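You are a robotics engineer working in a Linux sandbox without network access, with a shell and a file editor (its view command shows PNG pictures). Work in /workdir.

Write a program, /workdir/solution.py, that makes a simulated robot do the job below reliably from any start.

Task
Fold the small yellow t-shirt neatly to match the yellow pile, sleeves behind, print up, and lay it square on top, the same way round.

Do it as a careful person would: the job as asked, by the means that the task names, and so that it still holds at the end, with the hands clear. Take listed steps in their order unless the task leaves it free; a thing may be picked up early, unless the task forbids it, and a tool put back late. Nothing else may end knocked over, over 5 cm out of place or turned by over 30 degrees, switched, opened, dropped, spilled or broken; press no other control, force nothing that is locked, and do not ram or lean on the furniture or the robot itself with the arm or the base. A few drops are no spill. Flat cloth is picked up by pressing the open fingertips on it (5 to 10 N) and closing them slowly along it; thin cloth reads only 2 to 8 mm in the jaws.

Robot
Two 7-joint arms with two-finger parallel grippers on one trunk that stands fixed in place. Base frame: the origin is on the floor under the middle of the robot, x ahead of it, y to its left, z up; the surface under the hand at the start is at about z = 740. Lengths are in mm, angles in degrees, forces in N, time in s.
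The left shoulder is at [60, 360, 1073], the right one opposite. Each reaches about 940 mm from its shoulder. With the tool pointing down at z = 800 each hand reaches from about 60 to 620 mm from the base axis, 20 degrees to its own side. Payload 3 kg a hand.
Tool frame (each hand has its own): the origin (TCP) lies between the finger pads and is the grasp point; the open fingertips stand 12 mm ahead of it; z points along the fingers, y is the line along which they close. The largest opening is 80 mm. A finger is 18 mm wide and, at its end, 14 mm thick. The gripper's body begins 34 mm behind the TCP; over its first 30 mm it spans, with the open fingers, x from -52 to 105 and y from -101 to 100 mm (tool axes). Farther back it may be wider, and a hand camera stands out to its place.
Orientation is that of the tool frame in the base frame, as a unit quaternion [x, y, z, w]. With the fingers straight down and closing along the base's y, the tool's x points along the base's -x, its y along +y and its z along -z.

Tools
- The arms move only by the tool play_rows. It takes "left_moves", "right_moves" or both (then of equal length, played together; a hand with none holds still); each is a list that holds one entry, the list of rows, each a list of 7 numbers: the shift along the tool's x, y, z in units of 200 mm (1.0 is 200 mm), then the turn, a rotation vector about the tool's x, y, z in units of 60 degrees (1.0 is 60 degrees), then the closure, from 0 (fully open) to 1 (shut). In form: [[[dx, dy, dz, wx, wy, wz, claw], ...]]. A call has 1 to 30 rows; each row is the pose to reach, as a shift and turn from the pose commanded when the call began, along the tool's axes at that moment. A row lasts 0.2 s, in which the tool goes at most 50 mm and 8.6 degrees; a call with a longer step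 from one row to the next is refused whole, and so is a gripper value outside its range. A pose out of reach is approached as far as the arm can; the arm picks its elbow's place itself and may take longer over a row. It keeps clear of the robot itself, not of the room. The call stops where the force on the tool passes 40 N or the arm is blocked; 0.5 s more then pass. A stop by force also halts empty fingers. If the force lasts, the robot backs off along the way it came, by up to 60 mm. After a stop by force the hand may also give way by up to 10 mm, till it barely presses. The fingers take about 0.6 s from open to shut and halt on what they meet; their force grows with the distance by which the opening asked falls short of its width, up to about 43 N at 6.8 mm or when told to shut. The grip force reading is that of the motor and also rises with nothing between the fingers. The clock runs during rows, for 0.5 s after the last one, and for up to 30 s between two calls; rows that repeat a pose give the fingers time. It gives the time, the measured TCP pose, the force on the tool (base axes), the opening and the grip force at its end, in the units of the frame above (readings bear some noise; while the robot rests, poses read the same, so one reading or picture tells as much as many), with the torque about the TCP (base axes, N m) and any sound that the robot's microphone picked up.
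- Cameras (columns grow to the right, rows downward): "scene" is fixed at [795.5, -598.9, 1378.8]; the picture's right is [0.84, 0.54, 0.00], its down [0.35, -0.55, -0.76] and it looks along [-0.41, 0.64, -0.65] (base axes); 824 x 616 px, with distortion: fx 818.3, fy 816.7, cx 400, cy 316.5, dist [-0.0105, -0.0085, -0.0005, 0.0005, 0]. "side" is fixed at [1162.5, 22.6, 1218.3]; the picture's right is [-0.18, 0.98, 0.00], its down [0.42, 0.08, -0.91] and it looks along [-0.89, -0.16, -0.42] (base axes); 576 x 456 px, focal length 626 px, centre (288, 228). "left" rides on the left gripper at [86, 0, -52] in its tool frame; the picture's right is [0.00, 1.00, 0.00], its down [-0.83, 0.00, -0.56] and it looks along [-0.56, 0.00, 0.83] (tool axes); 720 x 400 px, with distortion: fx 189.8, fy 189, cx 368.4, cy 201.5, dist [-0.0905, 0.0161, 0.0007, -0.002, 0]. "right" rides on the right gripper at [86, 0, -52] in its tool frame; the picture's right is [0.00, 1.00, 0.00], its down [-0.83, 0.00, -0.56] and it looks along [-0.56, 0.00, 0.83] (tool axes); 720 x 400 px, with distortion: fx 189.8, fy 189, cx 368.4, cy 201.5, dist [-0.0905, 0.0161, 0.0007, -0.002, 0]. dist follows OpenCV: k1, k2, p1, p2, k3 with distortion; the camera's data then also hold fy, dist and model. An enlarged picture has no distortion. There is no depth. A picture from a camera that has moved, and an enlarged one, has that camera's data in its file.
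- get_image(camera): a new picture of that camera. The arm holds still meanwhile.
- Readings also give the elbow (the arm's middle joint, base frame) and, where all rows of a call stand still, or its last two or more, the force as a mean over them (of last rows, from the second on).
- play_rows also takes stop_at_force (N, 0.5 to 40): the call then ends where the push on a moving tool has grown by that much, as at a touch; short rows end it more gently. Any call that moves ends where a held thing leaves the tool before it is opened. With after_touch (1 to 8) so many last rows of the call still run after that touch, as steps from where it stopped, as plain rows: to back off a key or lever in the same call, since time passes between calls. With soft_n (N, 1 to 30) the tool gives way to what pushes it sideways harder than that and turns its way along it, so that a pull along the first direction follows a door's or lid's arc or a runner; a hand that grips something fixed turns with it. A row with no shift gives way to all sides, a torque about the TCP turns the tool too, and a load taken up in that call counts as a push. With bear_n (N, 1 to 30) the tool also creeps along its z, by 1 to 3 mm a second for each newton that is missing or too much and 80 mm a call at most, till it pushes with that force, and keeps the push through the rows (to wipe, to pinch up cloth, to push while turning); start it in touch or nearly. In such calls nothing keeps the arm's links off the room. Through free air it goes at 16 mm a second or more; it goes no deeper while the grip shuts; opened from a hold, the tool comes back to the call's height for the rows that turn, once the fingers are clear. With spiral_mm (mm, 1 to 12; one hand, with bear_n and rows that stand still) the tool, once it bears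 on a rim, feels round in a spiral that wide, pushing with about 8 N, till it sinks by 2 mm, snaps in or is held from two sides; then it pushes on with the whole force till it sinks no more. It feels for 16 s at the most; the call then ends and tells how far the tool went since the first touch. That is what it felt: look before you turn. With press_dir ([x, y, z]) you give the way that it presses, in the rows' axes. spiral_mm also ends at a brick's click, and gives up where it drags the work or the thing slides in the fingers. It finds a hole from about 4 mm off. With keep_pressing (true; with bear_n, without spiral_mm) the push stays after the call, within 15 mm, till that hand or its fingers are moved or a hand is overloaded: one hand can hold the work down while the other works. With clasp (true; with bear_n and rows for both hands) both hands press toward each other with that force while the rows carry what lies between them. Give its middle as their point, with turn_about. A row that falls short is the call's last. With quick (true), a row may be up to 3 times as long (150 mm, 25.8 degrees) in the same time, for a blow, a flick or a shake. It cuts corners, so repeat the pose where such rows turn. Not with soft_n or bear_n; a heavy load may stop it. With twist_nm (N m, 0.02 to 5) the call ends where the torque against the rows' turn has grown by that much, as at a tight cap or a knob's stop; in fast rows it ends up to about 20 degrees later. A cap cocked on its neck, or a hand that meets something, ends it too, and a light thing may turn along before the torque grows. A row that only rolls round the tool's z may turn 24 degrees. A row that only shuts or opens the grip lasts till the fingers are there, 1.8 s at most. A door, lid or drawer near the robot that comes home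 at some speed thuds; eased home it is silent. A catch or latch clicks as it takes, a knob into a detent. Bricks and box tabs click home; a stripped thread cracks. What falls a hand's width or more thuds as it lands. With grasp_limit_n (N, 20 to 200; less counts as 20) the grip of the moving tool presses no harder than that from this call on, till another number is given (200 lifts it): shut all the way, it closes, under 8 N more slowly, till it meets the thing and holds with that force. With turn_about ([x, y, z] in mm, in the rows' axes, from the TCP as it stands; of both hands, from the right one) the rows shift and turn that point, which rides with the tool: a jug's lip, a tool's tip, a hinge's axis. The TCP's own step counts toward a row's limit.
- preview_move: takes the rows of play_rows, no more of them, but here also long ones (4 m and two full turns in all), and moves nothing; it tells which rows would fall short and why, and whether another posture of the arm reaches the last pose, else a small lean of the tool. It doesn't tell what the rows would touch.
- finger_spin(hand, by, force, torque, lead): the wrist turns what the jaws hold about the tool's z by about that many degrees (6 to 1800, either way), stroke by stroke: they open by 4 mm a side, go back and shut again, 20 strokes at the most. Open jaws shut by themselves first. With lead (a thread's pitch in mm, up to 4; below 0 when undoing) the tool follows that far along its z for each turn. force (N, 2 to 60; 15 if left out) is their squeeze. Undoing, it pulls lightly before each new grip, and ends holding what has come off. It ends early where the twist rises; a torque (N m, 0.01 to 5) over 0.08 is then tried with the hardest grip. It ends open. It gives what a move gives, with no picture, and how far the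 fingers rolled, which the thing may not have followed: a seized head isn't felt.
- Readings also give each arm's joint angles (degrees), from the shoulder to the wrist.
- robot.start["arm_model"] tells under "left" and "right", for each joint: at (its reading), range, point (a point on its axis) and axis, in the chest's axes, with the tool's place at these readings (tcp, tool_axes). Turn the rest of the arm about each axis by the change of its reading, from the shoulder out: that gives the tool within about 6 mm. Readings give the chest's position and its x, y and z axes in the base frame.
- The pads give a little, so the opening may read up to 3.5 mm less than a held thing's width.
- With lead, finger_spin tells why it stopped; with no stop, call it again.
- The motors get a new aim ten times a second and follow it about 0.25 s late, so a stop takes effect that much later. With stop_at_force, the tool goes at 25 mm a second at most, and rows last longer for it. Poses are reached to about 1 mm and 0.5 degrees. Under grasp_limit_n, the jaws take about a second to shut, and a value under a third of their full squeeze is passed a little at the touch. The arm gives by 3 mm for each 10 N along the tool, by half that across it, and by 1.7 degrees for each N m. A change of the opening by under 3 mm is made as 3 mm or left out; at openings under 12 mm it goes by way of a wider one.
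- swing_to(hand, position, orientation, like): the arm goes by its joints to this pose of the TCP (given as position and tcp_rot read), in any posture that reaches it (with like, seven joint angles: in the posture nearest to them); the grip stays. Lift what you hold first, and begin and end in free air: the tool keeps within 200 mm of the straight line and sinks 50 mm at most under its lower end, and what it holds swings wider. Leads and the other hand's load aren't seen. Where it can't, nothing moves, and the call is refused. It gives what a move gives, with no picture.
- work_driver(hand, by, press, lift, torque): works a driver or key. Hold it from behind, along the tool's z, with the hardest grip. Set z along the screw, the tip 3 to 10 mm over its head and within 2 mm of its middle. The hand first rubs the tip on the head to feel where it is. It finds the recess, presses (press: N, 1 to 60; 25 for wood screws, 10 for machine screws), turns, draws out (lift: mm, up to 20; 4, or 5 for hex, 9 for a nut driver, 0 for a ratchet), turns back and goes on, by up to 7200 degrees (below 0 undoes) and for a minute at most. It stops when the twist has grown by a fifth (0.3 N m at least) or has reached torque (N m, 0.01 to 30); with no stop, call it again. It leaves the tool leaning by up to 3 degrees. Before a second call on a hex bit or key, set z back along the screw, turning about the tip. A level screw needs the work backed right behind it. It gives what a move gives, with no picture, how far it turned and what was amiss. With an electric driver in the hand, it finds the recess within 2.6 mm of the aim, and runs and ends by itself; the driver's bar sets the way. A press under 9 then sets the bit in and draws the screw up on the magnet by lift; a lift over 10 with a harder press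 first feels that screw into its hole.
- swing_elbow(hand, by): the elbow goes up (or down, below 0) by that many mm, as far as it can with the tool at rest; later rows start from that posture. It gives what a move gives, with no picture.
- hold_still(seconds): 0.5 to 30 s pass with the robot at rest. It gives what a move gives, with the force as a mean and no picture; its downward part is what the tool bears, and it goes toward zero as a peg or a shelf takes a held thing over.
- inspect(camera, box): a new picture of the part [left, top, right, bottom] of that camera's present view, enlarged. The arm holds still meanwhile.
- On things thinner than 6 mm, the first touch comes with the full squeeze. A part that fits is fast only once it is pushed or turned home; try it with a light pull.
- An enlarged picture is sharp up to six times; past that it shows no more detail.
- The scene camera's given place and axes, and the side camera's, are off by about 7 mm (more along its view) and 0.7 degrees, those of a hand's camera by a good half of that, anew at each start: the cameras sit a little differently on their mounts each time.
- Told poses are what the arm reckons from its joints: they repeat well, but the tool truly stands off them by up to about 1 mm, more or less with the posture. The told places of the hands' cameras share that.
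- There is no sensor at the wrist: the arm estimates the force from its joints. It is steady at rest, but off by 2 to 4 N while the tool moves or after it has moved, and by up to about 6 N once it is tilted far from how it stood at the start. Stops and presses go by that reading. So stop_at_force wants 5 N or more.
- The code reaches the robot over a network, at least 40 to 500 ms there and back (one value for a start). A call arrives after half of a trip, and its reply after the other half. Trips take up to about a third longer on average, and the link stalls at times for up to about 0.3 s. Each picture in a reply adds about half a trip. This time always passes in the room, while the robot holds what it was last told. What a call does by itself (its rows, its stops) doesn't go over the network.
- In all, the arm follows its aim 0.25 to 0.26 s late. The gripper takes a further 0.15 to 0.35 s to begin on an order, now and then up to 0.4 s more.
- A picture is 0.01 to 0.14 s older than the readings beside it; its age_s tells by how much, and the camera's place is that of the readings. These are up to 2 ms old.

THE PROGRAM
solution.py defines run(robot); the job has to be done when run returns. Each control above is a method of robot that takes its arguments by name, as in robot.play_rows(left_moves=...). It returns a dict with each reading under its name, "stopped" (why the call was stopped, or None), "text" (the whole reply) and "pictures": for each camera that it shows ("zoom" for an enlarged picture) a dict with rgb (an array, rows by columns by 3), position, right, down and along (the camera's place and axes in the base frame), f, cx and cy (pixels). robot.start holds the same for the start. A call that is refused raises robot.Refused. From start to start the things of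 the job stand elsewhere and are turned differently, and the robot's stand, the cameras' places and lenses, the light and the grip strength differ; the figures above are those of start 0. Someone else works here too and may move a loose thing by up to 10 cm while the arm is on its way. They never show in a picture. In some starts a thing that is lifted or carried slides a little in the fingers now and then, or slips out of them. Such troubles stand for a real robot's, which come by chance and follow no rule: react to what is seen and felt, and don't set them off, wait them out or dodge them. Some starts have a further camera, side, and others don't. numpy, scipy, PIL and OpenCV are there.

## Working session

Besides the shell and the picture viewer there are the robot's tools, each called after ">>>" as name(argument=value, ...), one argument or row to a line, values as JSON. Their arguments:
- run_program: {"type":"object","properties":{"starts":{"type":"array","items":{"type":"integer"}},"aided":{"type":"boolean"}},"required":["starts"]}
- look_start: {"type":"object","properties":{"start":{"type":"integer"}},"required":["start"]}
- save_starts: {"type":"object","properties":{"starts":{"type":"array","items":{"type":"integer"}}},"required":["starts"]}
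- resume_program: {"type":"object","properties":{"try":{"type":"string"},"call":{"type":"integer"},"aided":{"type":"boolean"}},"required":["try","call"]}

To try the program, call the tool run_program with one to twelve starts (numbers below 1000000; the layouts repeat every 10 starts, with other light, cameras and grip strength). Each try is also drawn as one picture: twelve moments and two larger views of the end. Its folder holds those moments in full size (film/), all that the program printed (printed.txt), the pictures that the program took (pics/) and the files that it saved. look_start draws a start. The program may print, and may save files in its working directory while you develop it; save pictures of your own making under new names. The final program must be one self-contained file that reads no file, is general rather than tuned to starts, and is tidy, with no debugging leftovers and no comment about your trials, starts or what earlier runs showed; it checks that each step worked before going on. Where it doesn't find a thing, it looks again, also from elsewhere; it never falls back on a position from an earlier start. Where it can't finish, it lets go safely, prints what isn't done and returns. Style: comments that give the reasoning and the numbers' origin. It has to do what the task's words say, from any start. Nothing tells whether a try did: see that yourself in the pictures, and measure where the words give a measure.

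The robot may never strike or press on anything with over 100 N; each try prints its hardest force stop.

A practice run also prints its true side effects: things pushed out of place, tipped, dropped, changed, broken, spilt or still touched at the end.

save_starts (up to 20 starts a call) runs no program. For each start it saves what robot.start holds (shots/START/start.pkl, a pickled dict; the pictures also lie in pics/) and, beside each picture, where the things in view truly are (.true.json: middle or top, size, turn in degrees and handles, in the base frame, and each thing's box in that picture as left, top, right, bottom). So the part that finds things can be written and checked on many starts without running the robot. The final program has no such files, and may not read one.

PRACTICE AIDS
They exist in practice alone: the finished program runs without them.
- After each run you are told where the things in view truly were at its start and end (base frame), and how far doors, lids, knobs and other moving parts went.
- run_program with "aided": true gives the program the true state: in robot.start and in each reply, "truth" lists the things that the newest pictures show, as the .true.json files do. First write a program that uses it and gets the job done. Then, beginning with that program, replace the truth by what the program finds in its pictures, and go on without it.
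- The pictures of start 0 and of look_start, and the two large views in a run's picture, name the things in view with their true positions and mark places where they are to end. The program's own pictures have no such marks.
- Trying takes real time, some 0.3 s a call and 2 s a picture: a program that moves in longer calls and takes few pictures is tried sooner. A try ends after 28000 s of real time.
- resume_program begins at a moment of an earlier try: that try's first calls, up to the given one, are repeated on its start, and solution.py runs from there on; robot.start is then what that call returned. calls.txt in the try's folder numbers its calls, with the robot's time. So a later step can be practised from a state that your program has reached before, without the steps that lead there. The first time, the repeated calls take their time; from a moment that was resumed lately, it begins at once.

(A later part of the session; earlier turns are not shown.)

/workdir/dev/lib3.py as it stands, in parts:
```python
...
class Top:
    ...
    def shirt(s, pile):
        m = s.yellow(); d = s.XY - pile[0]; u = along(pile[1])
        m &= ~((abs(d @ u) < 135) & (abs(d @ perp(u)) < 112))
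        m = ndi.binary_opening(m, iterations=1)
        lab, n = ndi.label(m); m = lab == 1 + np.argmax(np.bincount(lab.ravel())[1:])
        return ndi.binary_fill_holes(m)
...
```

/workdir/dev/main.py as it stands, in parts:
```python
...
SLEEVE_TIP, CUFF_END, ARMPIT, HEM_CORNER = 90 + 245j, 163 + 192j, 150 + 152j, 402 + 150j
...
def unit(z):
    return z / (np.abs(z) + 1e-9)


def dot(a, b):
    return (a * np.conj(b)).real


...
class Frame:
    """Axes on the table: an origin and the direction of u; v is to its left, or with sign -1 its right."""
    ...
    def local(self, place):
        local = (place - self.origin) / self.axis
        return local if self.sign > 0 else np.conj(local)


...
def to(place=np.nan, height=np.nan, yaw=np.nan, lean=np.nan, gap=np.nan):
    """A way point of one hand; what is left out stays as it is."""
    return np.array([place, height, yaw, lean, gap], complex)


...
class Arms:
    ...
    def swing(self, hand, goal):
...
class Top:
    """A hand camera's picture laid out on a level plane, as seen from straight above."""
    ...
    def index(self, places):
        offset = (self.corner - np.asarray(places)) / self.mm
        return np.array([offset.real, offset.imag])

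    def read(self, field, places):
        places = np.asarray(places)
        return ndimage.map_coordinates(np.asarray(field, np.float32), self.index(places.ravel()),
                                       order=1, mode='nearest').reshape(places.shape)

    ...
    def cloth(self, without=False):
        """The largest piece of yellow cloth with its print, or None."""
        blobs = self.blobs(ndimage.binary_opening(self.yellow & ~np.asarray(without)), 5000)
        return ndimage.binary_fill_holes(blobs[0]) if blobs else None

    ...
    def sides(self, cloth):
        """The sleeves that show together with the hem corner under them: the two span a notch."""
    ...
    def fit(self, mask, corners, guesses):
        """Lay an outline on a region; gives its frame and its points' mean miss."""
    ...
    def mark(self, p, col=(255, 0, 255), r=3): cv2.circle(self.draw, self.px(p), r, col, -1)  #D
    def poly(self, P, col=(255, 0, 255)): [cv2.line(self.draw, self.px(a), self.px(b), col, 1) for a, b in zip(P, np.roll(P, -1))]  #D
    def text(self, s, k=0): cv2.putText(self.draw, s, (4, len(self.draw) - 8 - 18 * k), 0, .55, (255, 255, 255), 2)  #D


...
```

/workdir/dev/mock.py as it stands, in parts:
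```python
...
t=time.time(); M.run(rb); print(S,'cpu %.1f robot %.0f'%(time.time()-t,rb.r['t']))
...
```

```bash
cd /workdir; cat > dev/ed.py <<'E'
class Ed:
    def __init__(s,path='/workdir/dev/main.py'): s.path=path; s.s=open(path).read()
    def rep(s,a,b,new):
        assert s.s.count(a)==1,(s.s.count(a),a)
        i=s.s.index(a); j=s.s.index(b,i+1) if b else len(s.s); s.s=s.s[:i]+new+s.s[j:]
    def sub(s,a,b):
        assert s.s.count(a)==1,(s.s.count(a),a); s.s=s.s.replace(a,b)
    def save(s): open(s.path,'w').write(s.s); compile(s.s,s.path,'exec')
E
python3 - <<'E'
import sys; sys.path.insert(0,'/workdir/dev')
from ed import Ed
e=Ed()
e.sub("""                ways = {}
                self.swing(hand, np.where""","""                ways = {arrived: [to(), to()] for arrived in ways}
                self.swing(hand, np.where""")
e.sub("if change.max() < 0.5:","if change.max() < 1.2:")
e.rep("        slant = unit(HEM_CORNER - SLEEVE_TIP)\n","    def fit(self, mask",'''        chord = HEM_CORNER - SLEEVE_TIP
        armpit = (ARMPIT - SLEEVE_TIP) / unit(chord)
        for first, last in zip(hull, np.roll(hull, -1)):
            bay = np.roll(rim, -first)[:(last - first) % len(rim) + 1]
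            if not 220 < abs(bay[-1] - bay[0]) < 380:
                continue
            readings = []
            for sleeve, hem in ((bay[0], bay[-1]), (bay[-1], bay[0])):
                line = Frame(sleeve, unit(hem - sleeve), -np.sign(dot(bay.mean() - sleeve, 1j * (hem - sleeve))))
                readings.append((np.abs(line.local(bay) - armpit).min(), sleeve, hem, line))
            miss, sleeve, hem, line = min(readings, key=lambda reading: reading[0])
            if miss < 50:
                axis, across = line(np.array([1, 1j]) / unit(chord)) - sleeve
                sleeve, hem = (max(rim[np.abs(rim - near) < 70], key=lambda z: dot(z, way))
                               for near, way in ((sleeve, across - 0.3 * axis), (hem, across + axis)))
                sides.append(Side(sleeve, hem, across, miss + abs(abs(hem - sleeve) - abs(chord))))
        return sides

''')
e.sub("""# One side of the shirt as it lies: axis points to the hem, across away from the body, and
# flaw tells by how many mm its outline is off that of a flat shirt.
Side = namedtuple('Side', 'sleeve hem axis across flaw')""","""# One side of the shirt as it lies: across points away from the body, and flaw tells by how
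# many mm its outline is off that of a flat shirt.
Side = namedtuple('Side', 'sleeve hem across flaw')""")
e.save()
E
cat > dev/t_sides.py <<'E'
import sys,os,glob; sys.path.insert(0,'/workdir/dev'); os.chdir('/workdir/w')
import numpy as np, cv2, main as M
# run the side finder on saved top views
out=[]
for f in sorted(glob.glob('/workdir/runs/011_start*/v*diag.jpg')+glob.glob('/workdir/runs/011_start*/v*flat.jpg')):
    rgb=cv2.imread(f)[...,::-1].copy(); t=M.Top.__new__(M.Top); t.mm=1.5; n=len(rgb); t.corner=0j; ticks=1.5*np.arange(n); t.places=-ticks[:,None]-1j*ticks
    t.draw=rgb.copy(); t.rgb=cv2.GaussianBlur(rgb.astype(np.float32),(0,0),.8); r,g,b=np.moveaxis(t.rgb/(t.rgb.sum(2,keepdims=True)+20),2,0); t.red=(r-g>.2)&(g>b); t.yellow=(np.minimum(r,g)-b>.19)|t.red
    t.yellow=M.ndimage.binary_closing(t.yellow,iterations=2)
    t.yellow=M.ndimage.binary_opening(M.ndimage.binary_fill_holes(t.yellow),iterations=4)
    c=t.cloth()
    for k,s in enumerate(t.sides(c)):
        t.mark(s.sleeve,(0,255,255),6); t.mark(s.hem,(255,255,255),6); t.poly(np.array([s.hem,s.hem+40*s.across]),(0,255,0)); t.text('flaw %.0f'%s.flaw,2+k)
    out.append(cv2.resize(t.draw,(260,260)))
while len(out)%6: out.append(out[0]*0)
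cv2.imwrite('m.png',np.vstack([np.hstack(out[i:i+6]) for i in range(0,len(out),6)])[...,::-1])
E
python3 dev/t_sides.py; for s in 40 41 42 43 44 45 46 47 48 49; do for f in 0 1; do (timeout 200 python3 dev/mock.py $s $f $((2*f-1)) | tail -3 | tr '\n' ' '; echo; grep -E "^(lay|drape|waist|trail|MISHAP|  plans|  flap|   !!|   room)" w/mock$s/log.txt | head -24 | awk '{printf "%s ", substr($0,1,60)}' | cut -c1-700; echo) ; done; done
```

```text
The shirt lies folded on the pile. 40 cpu 3.1 robot 147 
trail right 0.42 (276+94j) 172.0   plans [1.1, 0.9] lay 0.85 (450-44j) 142.0 52.0 335.0   flap? (372.27+76.69j) (90.9+203.13j) [328.6 315.6] cost 0.   plans [2.7, 7.0, 4.4, 8.6] lay 2.66 (774+148j) 122.0 -148.0 502.0   flap? (88.55+242.2j) (401.83+149.18j) [3.2 0.8] cost 4.03   flap? (89.74+243.07j) (401.18+149.27j) [1.9 1.1] cost 1.16 drape 1.3 (414+232j) 24.0 -1.0 left [184.1 184.1] waist cost 0.26 

The shirt lies folded on the pile. 40 cpu 3.2 robot 153 
trail right 0.42 (276+94j) 172.0   plans [1.1, 0.9] lay 0.85 (450-44j) 142.0 52.0 335.0   plans [2.7, 7.0, 4.4, 8.6] lay 2.66 (774+148j) 122.0 -148.0 502.0   flap? (88.55+242.2j) (401.83+149.18j) [3.2 0.8] cost 4.03   flap? (89.74+243.07j) (401.18+149.27j) [1.9 1.1] cost 1.16 drape 1.3 (414+232j) 24.0 -1.0 left [184.1 184.1] waist cost 0.26 

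The shirt lies folded on the pile. 41 cpu 3.5 robot 142 
trail right 0.42 (738-182j) -70.0   plans [2.6, 1.3] lay 1.29 (564+268j) 18.0 -72.0 335.0   flap? (91.29+207.77j) (397.46+94.26j) [37.3 55.9] cost 1.7   plans [7.1, 1.8] lay 1.78 (342+376j) 68.0 -22.0 502.0   flap? (89.71+243.2j) (401+148.45j) [1.8 1.8] cost 0.52   flap? (91.06+242.86j) (400.93+149.04j) [2.4 1.4] cost 0.22 drape 4.03 (714+28j) 102.0 1.0 right [183.5 185.3] waist cost 1.97 

The shirt lies folded on the pile. 41 cpu 3.3 robot 147 
trail right 0.42 (738-182j) -70.0   plans [2.6, 1.3] lay 1.29 (564+268j) 18.0 -72.0 335.0   plans [7.1, 1.8] lay 1.78 (342+376j) 68.0 -22.0 502.0   flap? (89.71+243.2j) (401+148.45j) [1.8 1.8] cost 0.52   flap? (91.06+242.86j) (400.93+149.04j) [2.4 1.4] cost 0.22 drape 4.03 (714+28j) 102.0 1.0 right [183.5 185.3] waist cost 1.97 

The shirt lies folded on the pile. 42 cpu 3.5 robot 154 
trail right 0.69 (702+10j) -52.0   plans [3.4, 1.7] lay 1.68 (552+304j) 16.0 -74.0 335.0   flap? (92.64+209.08j) (396.58+95.55j) [36.  54.7] cost 3.0   plans [7.4, 2.0] lay 1.96 (342+418j) 66.0 -24.0 502.0   flap? (90.54+243.71j) (401.73+148.6j) [1.4 1.4] cost 0.67   flap? (89.94+243.81j) (400.6+148.85j) [1.2 1.8] cost 0.22 drape 4.56 (714+94j) 94.0 1.0 right [183.5 184.6] waist cost 2.35 

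The shirt lies folded on the pile. 42 cpu 3.3 robot 159 
trail right 0.69 (702+10j) -52.0   plans [3.4, 1.7] lay 1.68 (552+304j) 16.0 -74.0 335.0   plans [7.4, 2.0] lay 1.96 (342+418j) 66.0 -24.0 502.0   flap? (90.54+243.71j) (401.73+148.6j) [1.4 1.4] cost 0.67   flap? (89.94+243.81j) (400.6+148.85j) [1.2 1.8] cost 0.22 drape 4.56 (714+94j) 94.0 1.0 right [183.5 184.6] waist cost 2.35 

The shirt lies folded on the pile. 43 cpu 5.1 robot 155 
trail left 0.41 (720+526j) 80.0   plans [6.3, 7.4, 7.8, 7.6, 10.1, 8.7] lay 6.32 (702+376j) 60.0 150.0 335.0   flap? (380.97+79.45j) (100.98+211.81j) [334.8 307.3] cost    plans [20.8, 4.1, 15.7, 5.9, 14.5, 7.6] lay 4.12 (366+562j) 58.0 -32.0 502.0   flap? (90.64+242.84j) (401.64+148.65j) [2.2 1.4] cost 1.21   flap? (401.13+148.52j) (401.64-148.65j) [325.7 298.7] cost   flap? (89.96+243.69j) (401.13+148.52j) [1.3 1.7] cost 1.51 drape 11.75 (588+274j) 22.0 -1.0 left [183.9 184. ] waist cost 1.3 

Not done: the shirt is not folded and on the pile. 43 cpu 14.4 robot 334 
trail left 0.41 (720+526j) 80.0   plans [6.3, 7.4, 7.8, 7.6, 10.1, 8.7] lay 6.32 (702+376j) 60.0 150.0 335.0 trail left 0.68 (720+526j) 80.0   plans [6.3, 7.4, 7.8, 7.6, 10.1, 8.7] lay 6.32 (702+376j) 60.0 150.0 335.0 trail left 0.68 (720+526j) 80.0   plans [5.3, 6.8, 7.2, 7.5, 9.5, 8.1] lay 5.26 (708+400j) 62.0 152.0 335.0 trail left 0.71 (720+526j) 80.0   plans [5.3, 6.8, 7.2, 7.5, 9.5, 8.1] lay 5.26 (708+400j) 62.0 152.0 335.0 trail left 0.71 (720+526j) 80.0   plans [5.3, 6.8, 7.2, 7.5, 9.5, 8.1] lay 5.26 (708+400j) 62.0 152.0 335.0 trail left 0.71 (720+526j) 80.0   plans [5.3, 6.8, 7.2, 7.5, 9.5, 8.1] lay 5.26 (708+400j) 62.0 152.0 335.0 trail left 0.71 (720+526j) 80.0   plans [5.3, 6.8,

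The shirt lies folded on the pile. 44 cpu 3.9 robot 155 
trail right 0.4 (744-146j) -66.0   plans [3.4, 1.5] lay 1.52 (564+292j) 16.0 -74.0 335.0   flap? (92.57+209.69j) (397.35+95.74j) [35.4 54.5] cost 1.9   plans [7.6, 2.2, 9.1, 4.1] lay 2.2 (336+412j) 68.0 -22.0 502.0   flap? (90.51+243.55j) (401.95+149.28j) [1.5 0.7] cost 0.66   flap? (89.84+243.63j) (400.95+148.76j) [1.4 1.6] cost 0.34 drape 3.67 (726+64j) 96.0 1.0 right [183.  183.3] waist cost 2.14 

The shirt lies folded on the pile. 44 cpu 4.0 robot 160 
trail right 0.4 (744-146j) -66.0   plans [3.4, 1.5] lay 1.52 (564+292j) 16.0 -74.0 335.0   plans [7.6, 2.2, 9.1, 4.1] lay 2.2 (336+412j) 68.0 -22.0 502.0   flap? (90.51+243.55j) (401.95+149.28j) [1.5 0.7] cost 0.66   flap? (89.84+243.63j) (400.95+148.76j) [1.4 1.6] cost 0.34 drape 3.67 (726+64j) 96.0 1.0 right [183.  183.3] waist cost 2.14 

The shirt lies folded on the pile. 45 cpu 4.6 robot 149 
trail right 0.65 (732-8j) -50.0   plans [2.5, 2.4, 4.7, 3.8] lay 2.36 (552+256j) 24.0 -66.0 335.0   flap? (98.87+210.76j) (404.27+91.25j) [35.4 58.8] cost 3.0   plans [6.8, 1.9] lay 1.94 (384+370j) 66.0 -24.0 502.0   flap? (90.84+243.64j) (402+148.44j) [1.6 1.6] cost 0.5   flap? (89.5+242.51j) (400.8+149j) [2.5 1.6] cost 0.34 drape 5.96 (588+298j) 100.0 1.0 right [183.3 183.5] waist cost 4.28    room 23.39 0 9 

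The shirt lies folded on the pile. 45 cpu 4.2 robot 155 
trail right 0.65 (732-8j) -50.0   plans [2.5, 2.4, 4.7, 3.8] lay 2.36 (552+256j) 24.0 -66.0 335.0   plans [6.8, 1.9] lay 1.94 (384+370j) 66.0 -24.0 502.0   flap? (90.84+243.64j) (402+148.44j) [1.6 1.6] cost 0.5   flap? (89.5+242.51j) (400.8+149j) [2.5 1.6] cost 0.34 drape 5.96 (588+298j) 100.0 1.0 right [183.3 183.5] waist cost 4.28    room 23.39 0 9 

Starting over: the arms would meet Not done: the shirt is not folded and on the pile. 46 cpu 24.6 robot 305 
trail right 0.47 (690-380j) -96.0   plans [6.0, 8.3, 6.6, 7.4, 8.4, 10.5] lay 5.97 (834+76j) 88.0 178.0 335.0 trail left 0.26 (810+376j) 80.0   plans [5.8, 8.3, 6.6, 7.4, 8.5, 10.5] lay 5.78 (840-2j) 92.0 -178.0 335.0   flap? (106.2+197.17j) (377.71+102.77j) [50.5 53.1] cost 8.    room -3.55 26 36    room -16.33 27 34 MISHAP the arms would meet   flap? (103.55+199.33j) (379.18+109.74j) [47.6 46.3] cost 1    room -0.71 26 36    room -13.08 27 34 MISHAP the arms would meet   flap? (103.55+199.33j) (379.18+109.74j) [47.6 46.3] cost 1    room -0.71 26 36    room -13.08 27 34 MISHAP the arms would meet   flap? (103.55+199.33j) (379.18+109.74j) [47.6 46.3] cost 1    room -0.71 26 36    room -13.08

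Not done: the shirt is not folded and on the pile. 46 cpu 14.3 robot 313 
trail right 0.47 (690-380j) -96.0   plans [6.0, 8.3, 6.6, 7.4, 8.4, 10.5] lay 5.97 (834+76j) 88.0 178.0 335.0   plans [19.5, 43.2, 20.2, 36.7, 18.7, 23.1] lay 18.72 (714-140j) 34.0 124.0 362.0   flap? (83.16+237.92j) (396.98+146.46j) [9.8 6.1] cost 1349   flap? (172.38+156.33j) (11.79-114.25j) [121.  471.3] cost  trail left 0.34 (810+376j) 80.0   plans [5.8, 8.3, 6.6, 7.4, 8.5, 10.5] lay 5.78 (840-2j) 92.0 -178.0 335.0   plans [19.5, 43.2, 20.2, 36.7, 18.7, 23.1] lay 18.72 (714-140j) 34.0 124.0 362.0   flap? (83.16+237.92j) (396.98+146.46j) [9.8 6.1] cost 1349   flap? (172.38+156.33j) (11.79-114.25j) [121.  471.3] cost  trail left 0.34 (810+376j) 80.0   plans [5.6, 9.7, 6.2, 8.3, 7.8, 10.6] 

The shirt lies folded on the pile. 47 cpu 4.4 robot 150 
trail right 0.39 (276+52j) 168.0   plans [1.0, 0.6] lay 0.6 (468-98j) 146.0 56.0 335.0   flap? (88.02+195.52j) (379.5+99.6j) [49.5 55.2] cost 0.1   plans [2.6, 7.3, 4.6, 9.0] lay 2.64 (798+58j) 116.0 -154.0 502.0   flap? (91.03+243.3j) (400.51+148.94j) [2.  1.8] cost 1.2   flap? (90.24+243.74j) (401.31+150.25j) [1.3 0.7] cost 1.27 drape 1.13 (450+178j) 14.0 -1.0 left [184.5 185.2] waist cost 0.27 

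The shirt lies folded on the pile. 47 cpu 4.1 robot 153 
trail right 0.39 (276+52j) 168.0   plans [1.0, 0.6] lay 0.6 (468-98j) 146.0 56.0 335.0   plans [2.6, 7.3, 4.6, 9.0] lay 2.64 (798+58j) 116.0 -154.0 502.0   flap? (91.03+243.3j) (400.51+148.94j) [2.  1.8] cost 1.2   flap? (90.24+243.74j) (401.31+150.25j) [1.3 0.7] cost 1.27 drape 1.13 (450+178j) 14.0 -1.0 left [184.5 185.2] waist cost 0.27 

The shirt lies folded on the pile. 48 cpu 4.2 robot 151 
trail left 0.05 (486+466j) 112.0   plans [3.3, 1.5] lay 1.55 (564+322j) 14.0 -76.0 335.0   flap? (80.05+204j) (390.48+98.41j) [42.2 52.9] cost 2.2   plans [7.7, 1.5] lay 1.47 (342+454j) 64.0 -26.0 502.0   flap? (90.48+243.5j) (401.38+149.45j) [1.6 0.8] cost 0.44   flap? (90.39+243.55j) (400.69+151.09j) [1.5 1.7] cost 0.18 drape 3.28 (714+100j) 94.0 1.0 right [183.6 184. ] waist cost 2.46 

The shirt lies folded on the pile. 48 cpu 3.7 robot 151 
trail left 0.05 (486+466j) 112.0   plans [3.3, 1.5] lay 1.55 (564+322j) 14.0 -76.0 335.0   plans [7.7, 1.5] lay 1.47 (342+454j) 64.0 -26.0 502.0   flap? (90.48+243.5j) (401.38+149.45j) [1.6 0.8] cost 0.44   flap? (90.39+243.55j) (400.69+151.09j) [1.5 1.7] cost 0.18 drape 3.28 (714+100j) 94.0 1.0 right [183.6 184. ] waist cost 2.46 

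The shirt lies folded on the pile. 49 cpu 4.7 robot 152 
trail right 0.31 (282+76j) 172.0   plans [0.8, 0.8] lay 0.8 (462-62j) 140.0 50.0 335.0   flap? (376.06+72.8j) (93.06+203.29j) [333.9 313.5] cost 0.   plans [2.6, 6.8, 4.1, 8.5] lay 2.65 (768+148j) 126.0 -144.0 502.0   flap? (89.21+243.45j) (401.44+150.01j) [1.7 0.6] cost 4.29   flap? (89+244.11j) (400.53+149.73j) [1.3 1.5] cost 1.23 drape 1.06 (426+226j) 24.0 -1.0 left [184.1 183.7] waist cost 0.26 

The shirt lies folded on the pile. 49 cpu 4.7 robot 154 
trail right 0.31 (282+76j) 172.0   plans [0.8, 0.8] lay 0.8 (462-62j) 140.0 50.0 335.0   plans [2.6, 6.8, 4.1, 8.5] lay 2.65 (768+148j) 126.0 -144.0 502.0   flap? (89.21+243.45j) (401.44+150.01j) [1.7 0.6] cost 4.29   flap? (89+244.11j) (400.53+149.73j) [1.3 1.5] cost 1.23 drape 1.06 (426+226j) 24.0 -1.0 left [184.1 183.7] waist cost 0.26 
```

View /workdir/w/m.png

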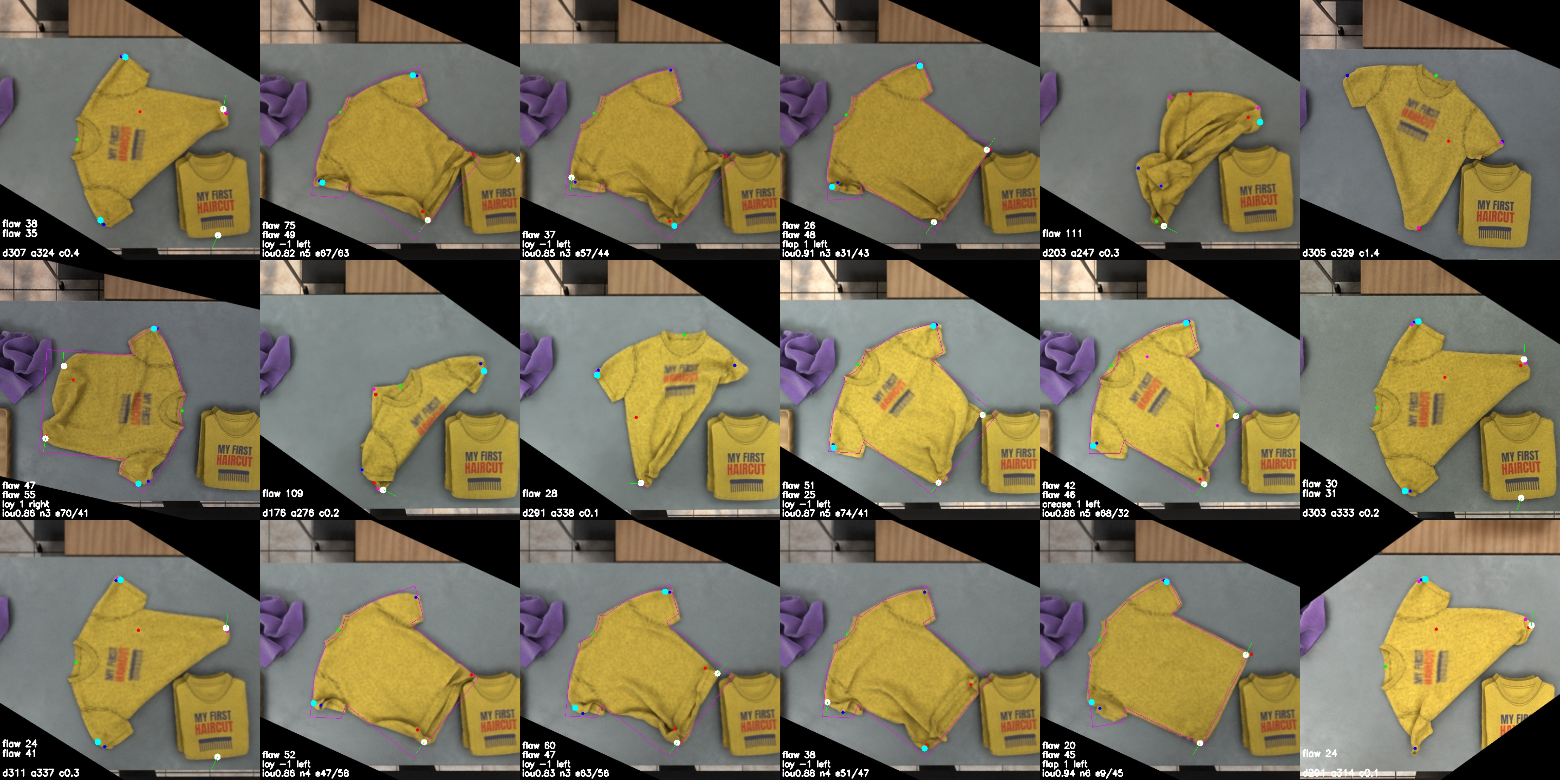

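```bash
cd /workdir; ls; ls dev runs; wc -l dev/main.py; sed -n 1,420p dev/main.py
```

```text
dev
pics
runs
shots
solution.py
start0
w
dev:
armfit.py
armfit2.py
armfit3.py
base0.py
e1.py
e2.py
e3.py
e4.py
e5.py
e6.py
e7.py
ed.py
lib1.py
lib2.py
lib3.py
main.py
main_v1.py
mock.py
mont.py
t1.py
t_sides.py
vis.py

runs:
002_start0
003_start0
003_start1
003_start4
003_start7
003_start8
003_start9
004_start0
004_start10
004_start17
004_start19
004_start7
004_start9
005_start0
006_start7
007_start0
007_start10
007_start17
007_start19
007_start20
007_start27
007_start29
007_start30
007_start37
007_start39
007_start7
007_start9
008_start37
009_start40
009_start41
009_start42
009_start43
009_start44
009_start45
009_start46
009_start47
009_start48
009_start49
009_start53
009_start56
010_start37
011_start60
011_start61
011_start62
011_start64
011_start65
011_start67
011_start68
011_start69
011_start70
011_start72
011_start77
011_start78
012_start100
012_start101
012_start102
012_start103
012_start104
012_start105
012_start106
012_start107
012_start108
013_start100
013_start103
013_start104
1163 dev/main.py
"""Fold the yellow t-shirt like those on the yellow pile and lay it on top of them.

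1. Open it out.  What hangs lowest from any grip is a corner, so a few regrasps end with
   two opposite corners in the hands.  Laid down by these, the shirt shows a third corner,
   and laid down by a sleeve and the hem corner under it, it lies flat.
2. Fold the sides.  Hung from one lengthwise crease, that side falls behind; the other side
   is laid on the table first and the body is draped back over it, print up.
3. Fold it in half.  Picked up across its middle and trailed onto the pile, the hem half
   ends under the collar half.
Each step ends with a look, and what is seen decides the next one.

Places on the table are complex numbers x + iy, directions are complex numbers of length 1,
and heights count from the table top.  Lengths are in mm, angles in degrees.
"""
from collections import namedtuple

import cv2
import numpy as np
from scipy import ndimage
from scipy.optimize import least_squares
from scipy.spatial.transform import Rotation
import os, re, time  #D
np.set_printoptions(precision=1, suppress=True, linewidth=220)  #D
_LOG = open('log.txt', 'w'); _N = [0]  #D
START = int((re.findall(r'start(\d+)', os.getcwd()) or [0])[-1])  #D
def log(*a): print(*[np.round(v, 2) if isinstance(v, (float, complex)) else v for v in a], file=_LOG, flush=True)  #D
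def save(name, rgb): _N[0] += 1; cv2.imwrite('v%02d_%s.jpg' % (_N[0], name), np.ascontiguousarray(rgb[..., ::-1]))  #D

# The robot, from its description.
HANDS = ('left', 'right')
OTHER = {'left': 'right', 'right': 'left'}
SIDE = {'left': 1, 'right': -1}
SHOULDER = {'left': 60 + 360j, 'right': 60 - 360j}
TABLE = 740.0
SHOULDER_HEIGHT = 1073.0 - TABLE
CAMERA_AT = np.array([86.0, 0.0, -52.0])
CAMERA_AXES = np.array([[0, 1, 0], [-0.826, 0, -0.563], [-0.563, 0, 0.826]])
# Distance from shoulder to wrist within which the elbow keeps off the ends of its range.
STRETCH = (225, 707)
# Turn of the hand against the arm's direction that the last joint allows, less 15 degrees.
YAW_RANGE = {'left': (-194, 104), 'right': (-104, 194)}

# The shirt's measures as u + iv: u runs from the back of the neck to the hem, v across.
COLLAR, SHOULDER_SEAM = -13 + 49j, 20 + 135j
SLEEVE_TIP, CUFF_END, ARMPIT, HEM_CORNER = 90 + 245j, 163 + 192j, 150 + 152j, 402 + 150j
BAND = 122                     # u of the middle of the print's red line
CREASE = 93                    # v of the lengthwise folds, for the width of the pile's shirts
CREASE_GRIPS = (50, 382)       # u at which a crease is held; near the ends, or these would flop
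# A folded shirt of the pile, about its middle: its red line, its size and its thickness.
PILE_BAND, PILE_LENGTH, PILE_WIDTH, LAYER = 27, 222, 183, 21

APART = 16                     # lean by which two hands make room for each other's wrists
FEASIBLE = 7                   # a plan that costs more breaks a limit of the arms or the table
TIME_LIMIT = 1500              # s; no new attempt is begun after this
TIME_LIMIT = 300  #D


class Mishap(Exception):
    """A step didn't work out; the shirt is opened out anew."""


# ---------------------------------------------------------------------------- geometry

def cis(angle):
    return np.exp(1j * np.radians(angle))


def deg(z):
    return np.angle(z, deg=True)


def unit(z):
    return z / (np.abs(z) + 1e-9)


def dot(a, b):
    return (a * np.conj(b)).real


def mirrored(half):
    """The closed outline of which these points are one half."""
    half = np.array(half, complex)
    return np.concatenate([half, np.conj(half[::-1])])


def along_outline(corners, step):
    return np.concatenate([np.linspace(a, b, int(abs(b - a) / step) + 1, endpoint=False)
                           for a, b in zip(corners, np.roll(corners, -1))])


FLAT = mirrored([2 + 15j, COLLAR, -3 + 56j, SHOULDER_SEAM, SLEEVE_TIP, CUFF_END, ARMPIT, HEM_CORNER])
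FOLDED = mirrored([-95 + 15j, -108 + 49j, -99 + 58j, -87 + 88j, 97 + 87j, 107 + 76j])


class Frame:
    """Axes on the table: an origin and the direction of u; v is to its left, or with sign -1 its right."""

    def __init__(self, origin, axis, sign=1):
        self.origin, self.axis, self.sign = origin, axis, sign

    def __call__(self, local):
        return self.origin + self.axis * (local if self.sign > 0 else np.conj(local))

    def local(self, place):
        local = (place - self.origin) / self.axis
        return local if self.sign > 0 else np.conj(local)


# ---------------------------------------------------------------------------- the arms

def tool_axes(yaw, lean):
    """Fingers down and turned by yaw, then pointing toward `lean` by its length in degrees.

    They close along i * cis(yaw), and the camera is on the side -cis(yaw).
    """
    tilt = Rotation.from_rotvec([lean.imag, -lean.real, 0], degrees=True)
    return (tilt * Rotation.from_euler('z', yaw, degrees=True)).as_matrix() @ np.diag([-1.0, 1, -1])


def stretch(hand, place, height, lean):
    """Distance from shoulder to wrist; the wrist is 207 behind the TCP and 88 off its axis."""
    tilt = np.radians(np.abs(lean))
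    level, up = np.sin(tilt) * unit(lean), -np.cos(tilt)
    away, rise = SHOULDER[hand] - place + 207 * level, SHOULDER_HEIGHT - height + 207 * up
    axial = dot(away, level) + rise * up
    return np.hypot(axial, np.sqrt(np.abs(away) ** 2 + rise ** 2 - axial ** 2) - 88)


def overstretch(hand, place, height, lean):
    length = stretch(hand, place, height, lean)
    return np.maximum(length - STRETCH[1], STRETCH[0] - length)


def allowed_yaw(hand, place, yaw):
    return np.clip(yaw, *(deg(place - SHOULDER[hand]) + np.array(YAW_RANGE[hand])))


def to(place=np.nan, height=np.nan, yaw=np.nan, lean=np.nan, gap=np.nan):
    """A way point of one hand; what is left out stays as it is."""
    return np.array([place, height, yaw, lean, gap], complex)


def balls(hand, place, height, lean, yaw=None):
    """An arm with its elbow up, as balls (place, height, radius) that include a margin.

    The forearm bulges to its left at the wrist.  With a yaw, the gripper's body is added.
    """
    tilt = np.radians(np.abs(lean))
    back, up = -np.sin(tilt) * unit(lean), np.cos(tilt)
    out = unit(place + 207 * back - SHOULDER[hand])
    wrist, level = place + 207 * back - 88 * out, height + 207 * up + 88 * dot(back, out)
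    forearm, rise = 0.75 * (SHOULDER[hand] - wrist), 630 - level
    parts = [(place + 110 * back, height + 110 * up, 66), (place + 237 * back, height + 237 * up, 50),
             (wrist, level, 84), (wrist + 36j * out, level, 84),
             (wrist + 36j * out + 0.3 * forearm, level + 0.3 * rise, 66), (wrist + 0.6 * forearm, level + 0.6 * rise, 60)]
    if yaw is not None:
        parts += [(place + 60 * back + cis(yaw) * side, height + 60 * up, 45) for side in (70j, -70j, -80)]
    return parts


def clearance(left, right):
    """Room between the two arms; each is given by the arguments of `balls`."""
    return np.min([np.hypot(np.abs(a - b), height_a - height_b) - radius_a - radius_b
                   for a, height_a, radius_a in balls('left', *left)
                   for b, height_b, radius_b in balls('right', *right)], axis=0)


def parked(hand):
    """Out of the other arm's way and above all that stands on the table."""
    return to(SHOULDER[hand] + 450 * cis(55 * SIDE[hand]), 330, 55 * SIDE[hand], 0)


def viewing(hand, target, height):
    """The pose that has the camera over the target, or as near to that as the arm gets."""
    distance, outward = abs(target - SHOULDER[hand]), unit(target - SHOULDER[hand])
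    radius = np.clip(distance, 300, 560)
    # The fingers hide the far rim of the picture, so its middle aims 17 degrees past the
    # target; the camera itself looks 34 degrees ahead of the fingers.
    lean = (np.degrees(np.arctan2(distance - radius, height)) - 17) * outward
    x, y, z = tool_axes(deg(outward), lean) @ CAMERA_AT
    return to(SHOULDER[hand] + radius * outward - complex(x, y), height - z, deg(outward), lean, 80)


class Arms:
    """Plays way points as rows and keeps track of the commanded poses and of what is held."""

    def __init__(self, robot):
        self.robot, self.reading = robot, robot.start
        if 't' not in self.reading: self.reading = robot.hold_still(seconds=.5)  #D
        self.pose, self.axes, self.holding = {}, {}, set()
        for hand in HANDS:
            self.pose[hand] = to(yaw=0, gap=self.reading[hand + '_width'])
            self.pose[hand][2] = deg(complex(*self.reading[hand + '_position'][:2]) - SHOULDER[hand]) + SIDE[hand] * self.reading[hand + '_joint angles'][6]  #D
            self.take_reading(hand)

    def place(self, hand):
        return self.pose[hand][0]

    def height(self, hand):
        return self.pose[hand][1].real

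    def yaw(self, hand):
        return self.pose[hand][2].real

    def has_cloth(self, hand):
        """Shut on nothing the jaws read 0, on one layer 2 mm."""
        return self.reading[hand + '_width'] > 1

    def take_stock(self):
        """After a call that broke off, go by what the jaws read."""
        self.holding = {hand for hand in HANDS if 1 < self.reading[hand + '_width'] < 25}
        for hand in HANDS:
            self.pose[hand][4] = 0 if hand in self.holding else max(40, self.reading[hand + '_width'])

    def take_reading(self, hand):
        x, y, z = self.reading[hand + '_position']
        axes = Rotation.from_quat(self.reading[hand + '_tcp_rot']).as_matrix()
        lean = unit(complex(*axes[:2, 2])) * np.degrees(np.arccos(min(1, -axes[2, 2])))
        upright = tool_axes(0, lean).T @ axes
        yaw = self.yaw(hand) + deg(complex(upright[0, 0], -upright[1, 0]) / cis(self.yaw(hand)))
        self.pose[hand] = to(complex(x, y), z - TABLE, yaw, lean, self.pose[hand][4])
        self.axes[hand] = axes

    @staticmethod
    def reachable_axes(hand, pose):
        """The pose's axes, leaning out or in by as much as it takes to reach its place."""
        place, height, yaw, lean = pose[0], pose[1].real, pose[2].real, pose[3]
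        far = stretch(hand, place, height, lean) > np.mean(STRETCH)
        leans = lean + (1 if far else -1) * unit(place - SHOULDER[hand]) * np.arange(90)
        # Near the table the hand's body, 105 from its axis, limits the lean.
        leans = leans[np.abs(leans) <= max(abs(lean), min(60, 28 + height / 4))]
        lean = leans[np.argmin(np.maximum(overstretch(hand, place, height, leans), 0))]
        return tool_axes(allowed_yaw(hand, place, yaw), lean)

    def steps(self, ways, speeds):
        """Cut the ways into steps that a row allows (50 mm and 8.6 degrees), both hands abreast."""
        pose, axes, steps = dict(self.pose), dict(self.axes), []
        for k in range(max(map(len, ways.values()))):
            start = dict(pose)
            goal = {hand: np.where(np.isnan(way[k]), pose[hand], way[k]) if k < len(way) else pose[hand]
                    for hand, way in ways.items()}
            change = np.abs([goal[hand] - pose[hand] for hand in ways])
            if change.max() < 1.2:
                continue
            count = np.ceil(max(np.hypot(change[:, 0], change[:, 1]).max() / speeds[min(k, len(speeds) - 1)],
                                np.hypot(change[:, 2], change[:, 3]).max() / 8, 1))
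            for progress in np.arange(1, count + 1) / count:
                aim = {hand: self.between(hand, start[hand], goal[hand], progress) for hand in ways}
                turn = {hand: Rotation.from_matrix(axes[hand].T @ self.reachable_axes(hand, aim[hand]))
                        for hand in ways}
                parts = int(max(max(np.degrees(turn[hand].magnitude()) / 8.4,
                                    np.linalg.norm((aim[hand] - pose[hand])[:2]) / 49.8) for hand in ways)) + 1
                for share in np.arange(1, parts + 1) / parts:
                    steps.append({hand: (pose[hand] + share * (aim[hand] - pose[hand]),
                                         axes[hand] @ Rotation.from_rotvec(share * turn[hand].as_rotvec()).as_matrix())
                                  for hand in ways})
                for hand in ways:
                    pose[hand], axes[hand] = steps[-1][hand]
        return steps

    def between(self, hand, start, goal, progress):
        """A pose on the straight line; a hand that moves alone bends it round its shoulder."""
        pose = start + progress * (goal - start)
        if len(self.holding) < 2:
            away = np.array([start[0], goal[0], pose[0]]) - SHOULDER[hand]
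            pose[0] = SHOULDER[hand] + unit(away[2]) * max(abs(away[2]), min(430, *np.abs(away[:2])))
        return pose

    def would_meet(self, steps):
        """Whether these steps leave the arms no room, and less than they have now."""
        poses = [np.array([self.pose[hand]] + [step[hand][0] for step in steps if hand in step]).T for hand in HANDS]
        room = clearance(*[(pose[0], pose[1].real, pose[3], pose[2].real) for pose in poses])
        if room.min() < 25: log('   room', room.min(), room.argmin(), len(room))  #D
        return room.min() < min(0, room[0] - 5)

    def row(self, hand, pose, axes):
        change = pose - self.pose[hand]
        shift = self.axes[hand].T @ [change[0].real, change[0].imag, change[1].real]
        turn = Rotation.from_matrix(self.axes[hand].T @ axes).as_rotvec(degrees=True)
        return [float(v) for v in (*shift / 200, *turn / 60, np.clip(1 - pose[4].real / 80, 0, 1))]

    def move(self, speeds=(48,), **ways):
        """Lead each hand through its way points; speeds are in mm a row, one for each leg.

        Hands that would meet on the way go one after the other, in the order given.
        """
        steps = self.steps(ways, speeds)
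        if steps and self.would_meet(steps):
            if len(ways) == 1 or len(self.holding) == 2:
                raise Mishap('the arms would meet')
            for hand, way in ways.items():
                self.move(speeds, **{hand: way})
            return
        for first in range(0, len(steps), 30):
            chunk = steps[first:first + 30]
            self.reading = self.robot.play_rows(
                **{hand + '_moves': [[self.row(hand, *step[hand]) for step in chunk]] for hand in ways})
            trouble = self.reading['stopped']
            if self.reading['t'] > TIME_LIMIT + 40: raise SystemExit  #D
            for hand in ways:
                self.pose[hand], self.axes[hand] = chunk[-1][hand]
                x, y, z = self.reading[hand + '_position']
                miss = np.hypot(abs(complex(x, y) - self.place(hand)), z - TABLE - self.height(hand))
                if miss > 4: log('   MISS', hand, miss, self.pose[hand])  #D
                if miss > 4 or self.reading['stopped']:
                    self.take_reading(hand)
                if miss > 25:
                    trouble = trouble or f'the {hand} arm fell short'
                if self.pose[hand][4].real > 10:
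                    self.holding.discard(hand)
            log('  t=%.1f (%d rows)' % (self.reading['t'], len(chunk)), *[f"{h[0].upper()} {np.round(self.reading[h + '_position'])} y{self.yaw(h):.0f} w{self.reading[h + '_width']} F{self.reading[h + '_wrist_force'][2]} j3 {self.reading[h + '_joint angles'][2]:.0f} e{((complex(*self.reading[h + '_elbow'][:2]) - SHOULDER[h]) / unit(self.place(h) - SHOULDER[h])).imag:.0f}" for h in ways])  #D
            if trouble: log('   TEXT', [l for l in self.reading['text'].split('\n') if not l.startswith(('left_', 'right_', 'chest', 't:'))])  #D
            for hand in [hand for hand in self.holding if not self.has_cloth(hand)]:
                self.holding.discard(hand)
                trouble = f'the cloth slipped out of the {hand} hand'
            if trouble:
                raise Mishap(trouble)

    def approach(self, goals, fresh=False):
        """Ways for empty hands, up and over to poses well above the table, in the order given.

        Row by row an elbow wanders sideways, until a joint is at its end.  An arm that shows this
        (or has far to turn, or is wanted `fresh`) is swung there at once, with its elbow up.
        """
        ways = {}
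        for hand, goal in goals.items():
            if fresh or abs(self.reading[hand + '_joint angles'][2]) > 42 or abs(goal[2] - self.yaw(hand)) > 125:
                self.move(**ways, **{hand: [self.rise(hand)]})
                ways = {arrived: [to(), to()] for arrived in ways}
                self.swing(hand, np.where(np.isnan(goal), self.pose[hand], goal))
            ways[hand] = [self.rise(hand), goal]
        return ways

    def swing(self, hand, goal):
        place, bearing = goal[0], deg(goal[0] - SHOULDER[hand])
        yaw = allowed_yaw(hand, place, goal[2].real)
        try:
            self.reading = self.robot.swing_to(
                hand=hand, position=[place.real, place.imag, TABLE + goal[1].real],
                orientation=Rotation.from_matrix(self.reachable_axes(hand, goal)).as_quat().tolist(),
                like=[-SIDE[hand] * bearing, 0, 0, 125, 0, 55, SIDE[hand] * (yaw - bearing)])
        except self.robot.Refused as refusal:
            log('  SWING REFUSED', refusal)  #D
            return
        self.pose[hand][2] = yaw
        self.take_reading(hand)
        log('  t=%.1f swing' % self.reading['t'], hand, self.reading[hand + '_position'], self.reading[hand + '_joint angles'], self.reading['stopped'])  #D
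        if self.reading['stopped']:
            raise Mishap(self.reading['stopped'])

    def carry(self, stops, speeds=(48,), apart=0, loose=0):
        """Move both hands with the cloth between them; they turn with the line that joins them.

        A stop is (places, heights, leans, gap), the left hand first.  `apart` leans the wrists away
        from each other.  The way through the first `loose` stops may bend to give the arms room.
        """
        places = np.array([self.place(hand) for hand in HANDS])
        heights, yaws = np.array([self.pose[hand][1:3].real for hand in HANDS]).T
        middle, half = places.mean(), (places[0] - places[1]) / 2
        ticks, outward = 20 * np.arange(-7, 8), np.array([1, -1])
        shifts, ways, legs = (ticks[:, None] + 1j * ticks).ravel(), {hand: [] for hand in HANDS}, []
        for k, ((left, right), new_heights, lean, gap) in enumerate(stops):
            ratio = (left - right) / 2 / half
            # Short chords, so that the span hardly changes while the pair turns.
            count = int(max(abs(deg(ratio)) / 20, abs((left + right) / 2 - middle) / 140 if k <= loose else 0)) + 1
            for remaining in range(count, 0, -1):
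                middle += ((left + right) / 2 - middle) / remaining
                heights = heights + (new_heights - heights) / remaining
                half, yaws = half * ratio ** (1 / count), yaws + deg(ratio) / count
                places, leans = middle + outward * half, lean - apart * outward * unit(half)
                if k < loose or (k == loose > 0 and remaining > 1):
                    cost = aloft_cost(places[:, None] + shifts, heights, leans) + np.abs(shifts) / 40
                    places = places + shifts[cost.argmin()]
                legs.append(speeds[min(k, len(speeds) - 1)])
                for hand, *pose in zip(HANDS, places, heights, yaws, leans):
                    ways[hand].append(to(*pose, gap))
        self.move(legs, **ways)

    def stance(self, hand, place, closing, slack=0, turn=0, lean=0):
        """Yaw and lean for a pinch that closes within `slack` degrees of a direction.

        Both fingertips must touch, so the hand leans about the closing line only: by 18
        degrees with the camera going down, by 35 with it going up.  `turn` is still to come.
        """
        off, flip, pitch = np.meshgrid(np.linspace(-slack, slack, 9), 180 * np.arange(-2, 4), np.arange(-18, 36))
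        yaws = deg(closing) - 90 + flip + off
        leans = -pitch * cis(yaws)
        cost = (6 * np.maximum(overstretch(hand, place, 13, leans), 0) + np.abs(leans - lean) + np.abs(off)
                + 0.15 * np.abs(yaws - self.yaw(hand)) + 9 * np.abs(allowed_yaw(hand, place, yaws) - yaws)
                + np.abs(allowed_yaw(hand, place, yaws + turn) - yaws - turn))
        return place, yaws.flat[cost.argmin()], leans.flat[cost.argmin()]

    def pinch(self, stances, gap, floor=0, fresh=False):
        """Press the open fingertips on the cloth with about 7 N, shut them and lift a little."""
        for _ in range(2):
            # The fingertips stand 12 ahead of the TCP and are 18 wide.
            touch = {hand: floor + 1 + 12 * cis(abs(lean)).real + 9 * cis(abs(lean)).imag
                     for hand, (_, _, lean) in stances.items()}
            # The hand that is over the table goes first and so makes room for the other.
            goals = {hand: to(stances[hand][0], 150, *stances[hand][1:], gap) if hand in stances else parked(hand)
                     for hand in sorted(HANDS, key=lambda h: (h in stances, SIDE[h] * self.place(h).imag))
                     if hand not in self.holding}
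            ways = self.approach(goals, fresh)
            for hand in stances:
                ways[hand] += [to(height=touch[hand] + above) for above in (44, 8, 0)]
            # At 12 mm a row an unseen thing under the fingers is met with less than 100 N.
            self.move((48, 48, 40, 12, 8), **ways)
            # The arm gives by 0.3 mm for each N.
            level = {hand: self.height(hand) + np.clip(0.3 * (self.reading[hand + '_wrist_force'][2] - 7), -1.5, 8)
                     for hand in stances}
            self.move((16,), **{hand: [to(height=level[hand]), to(gap=0), to(height=level[hand] + 15)] for hand in stances})
            self.holding |= {hand for hand in stances if self.has_cloth(hand)}
            stances = {hand: stance for hand, stance in stances.items() if hand not in self.holding}
            if not stances:
                return
            log('EMPTY', stances)  #D
        raise Mishap('the fingers closed on nothing')

    def rise(self, hand):
        """Way point that clears the things on the table before the hand travels."""
```

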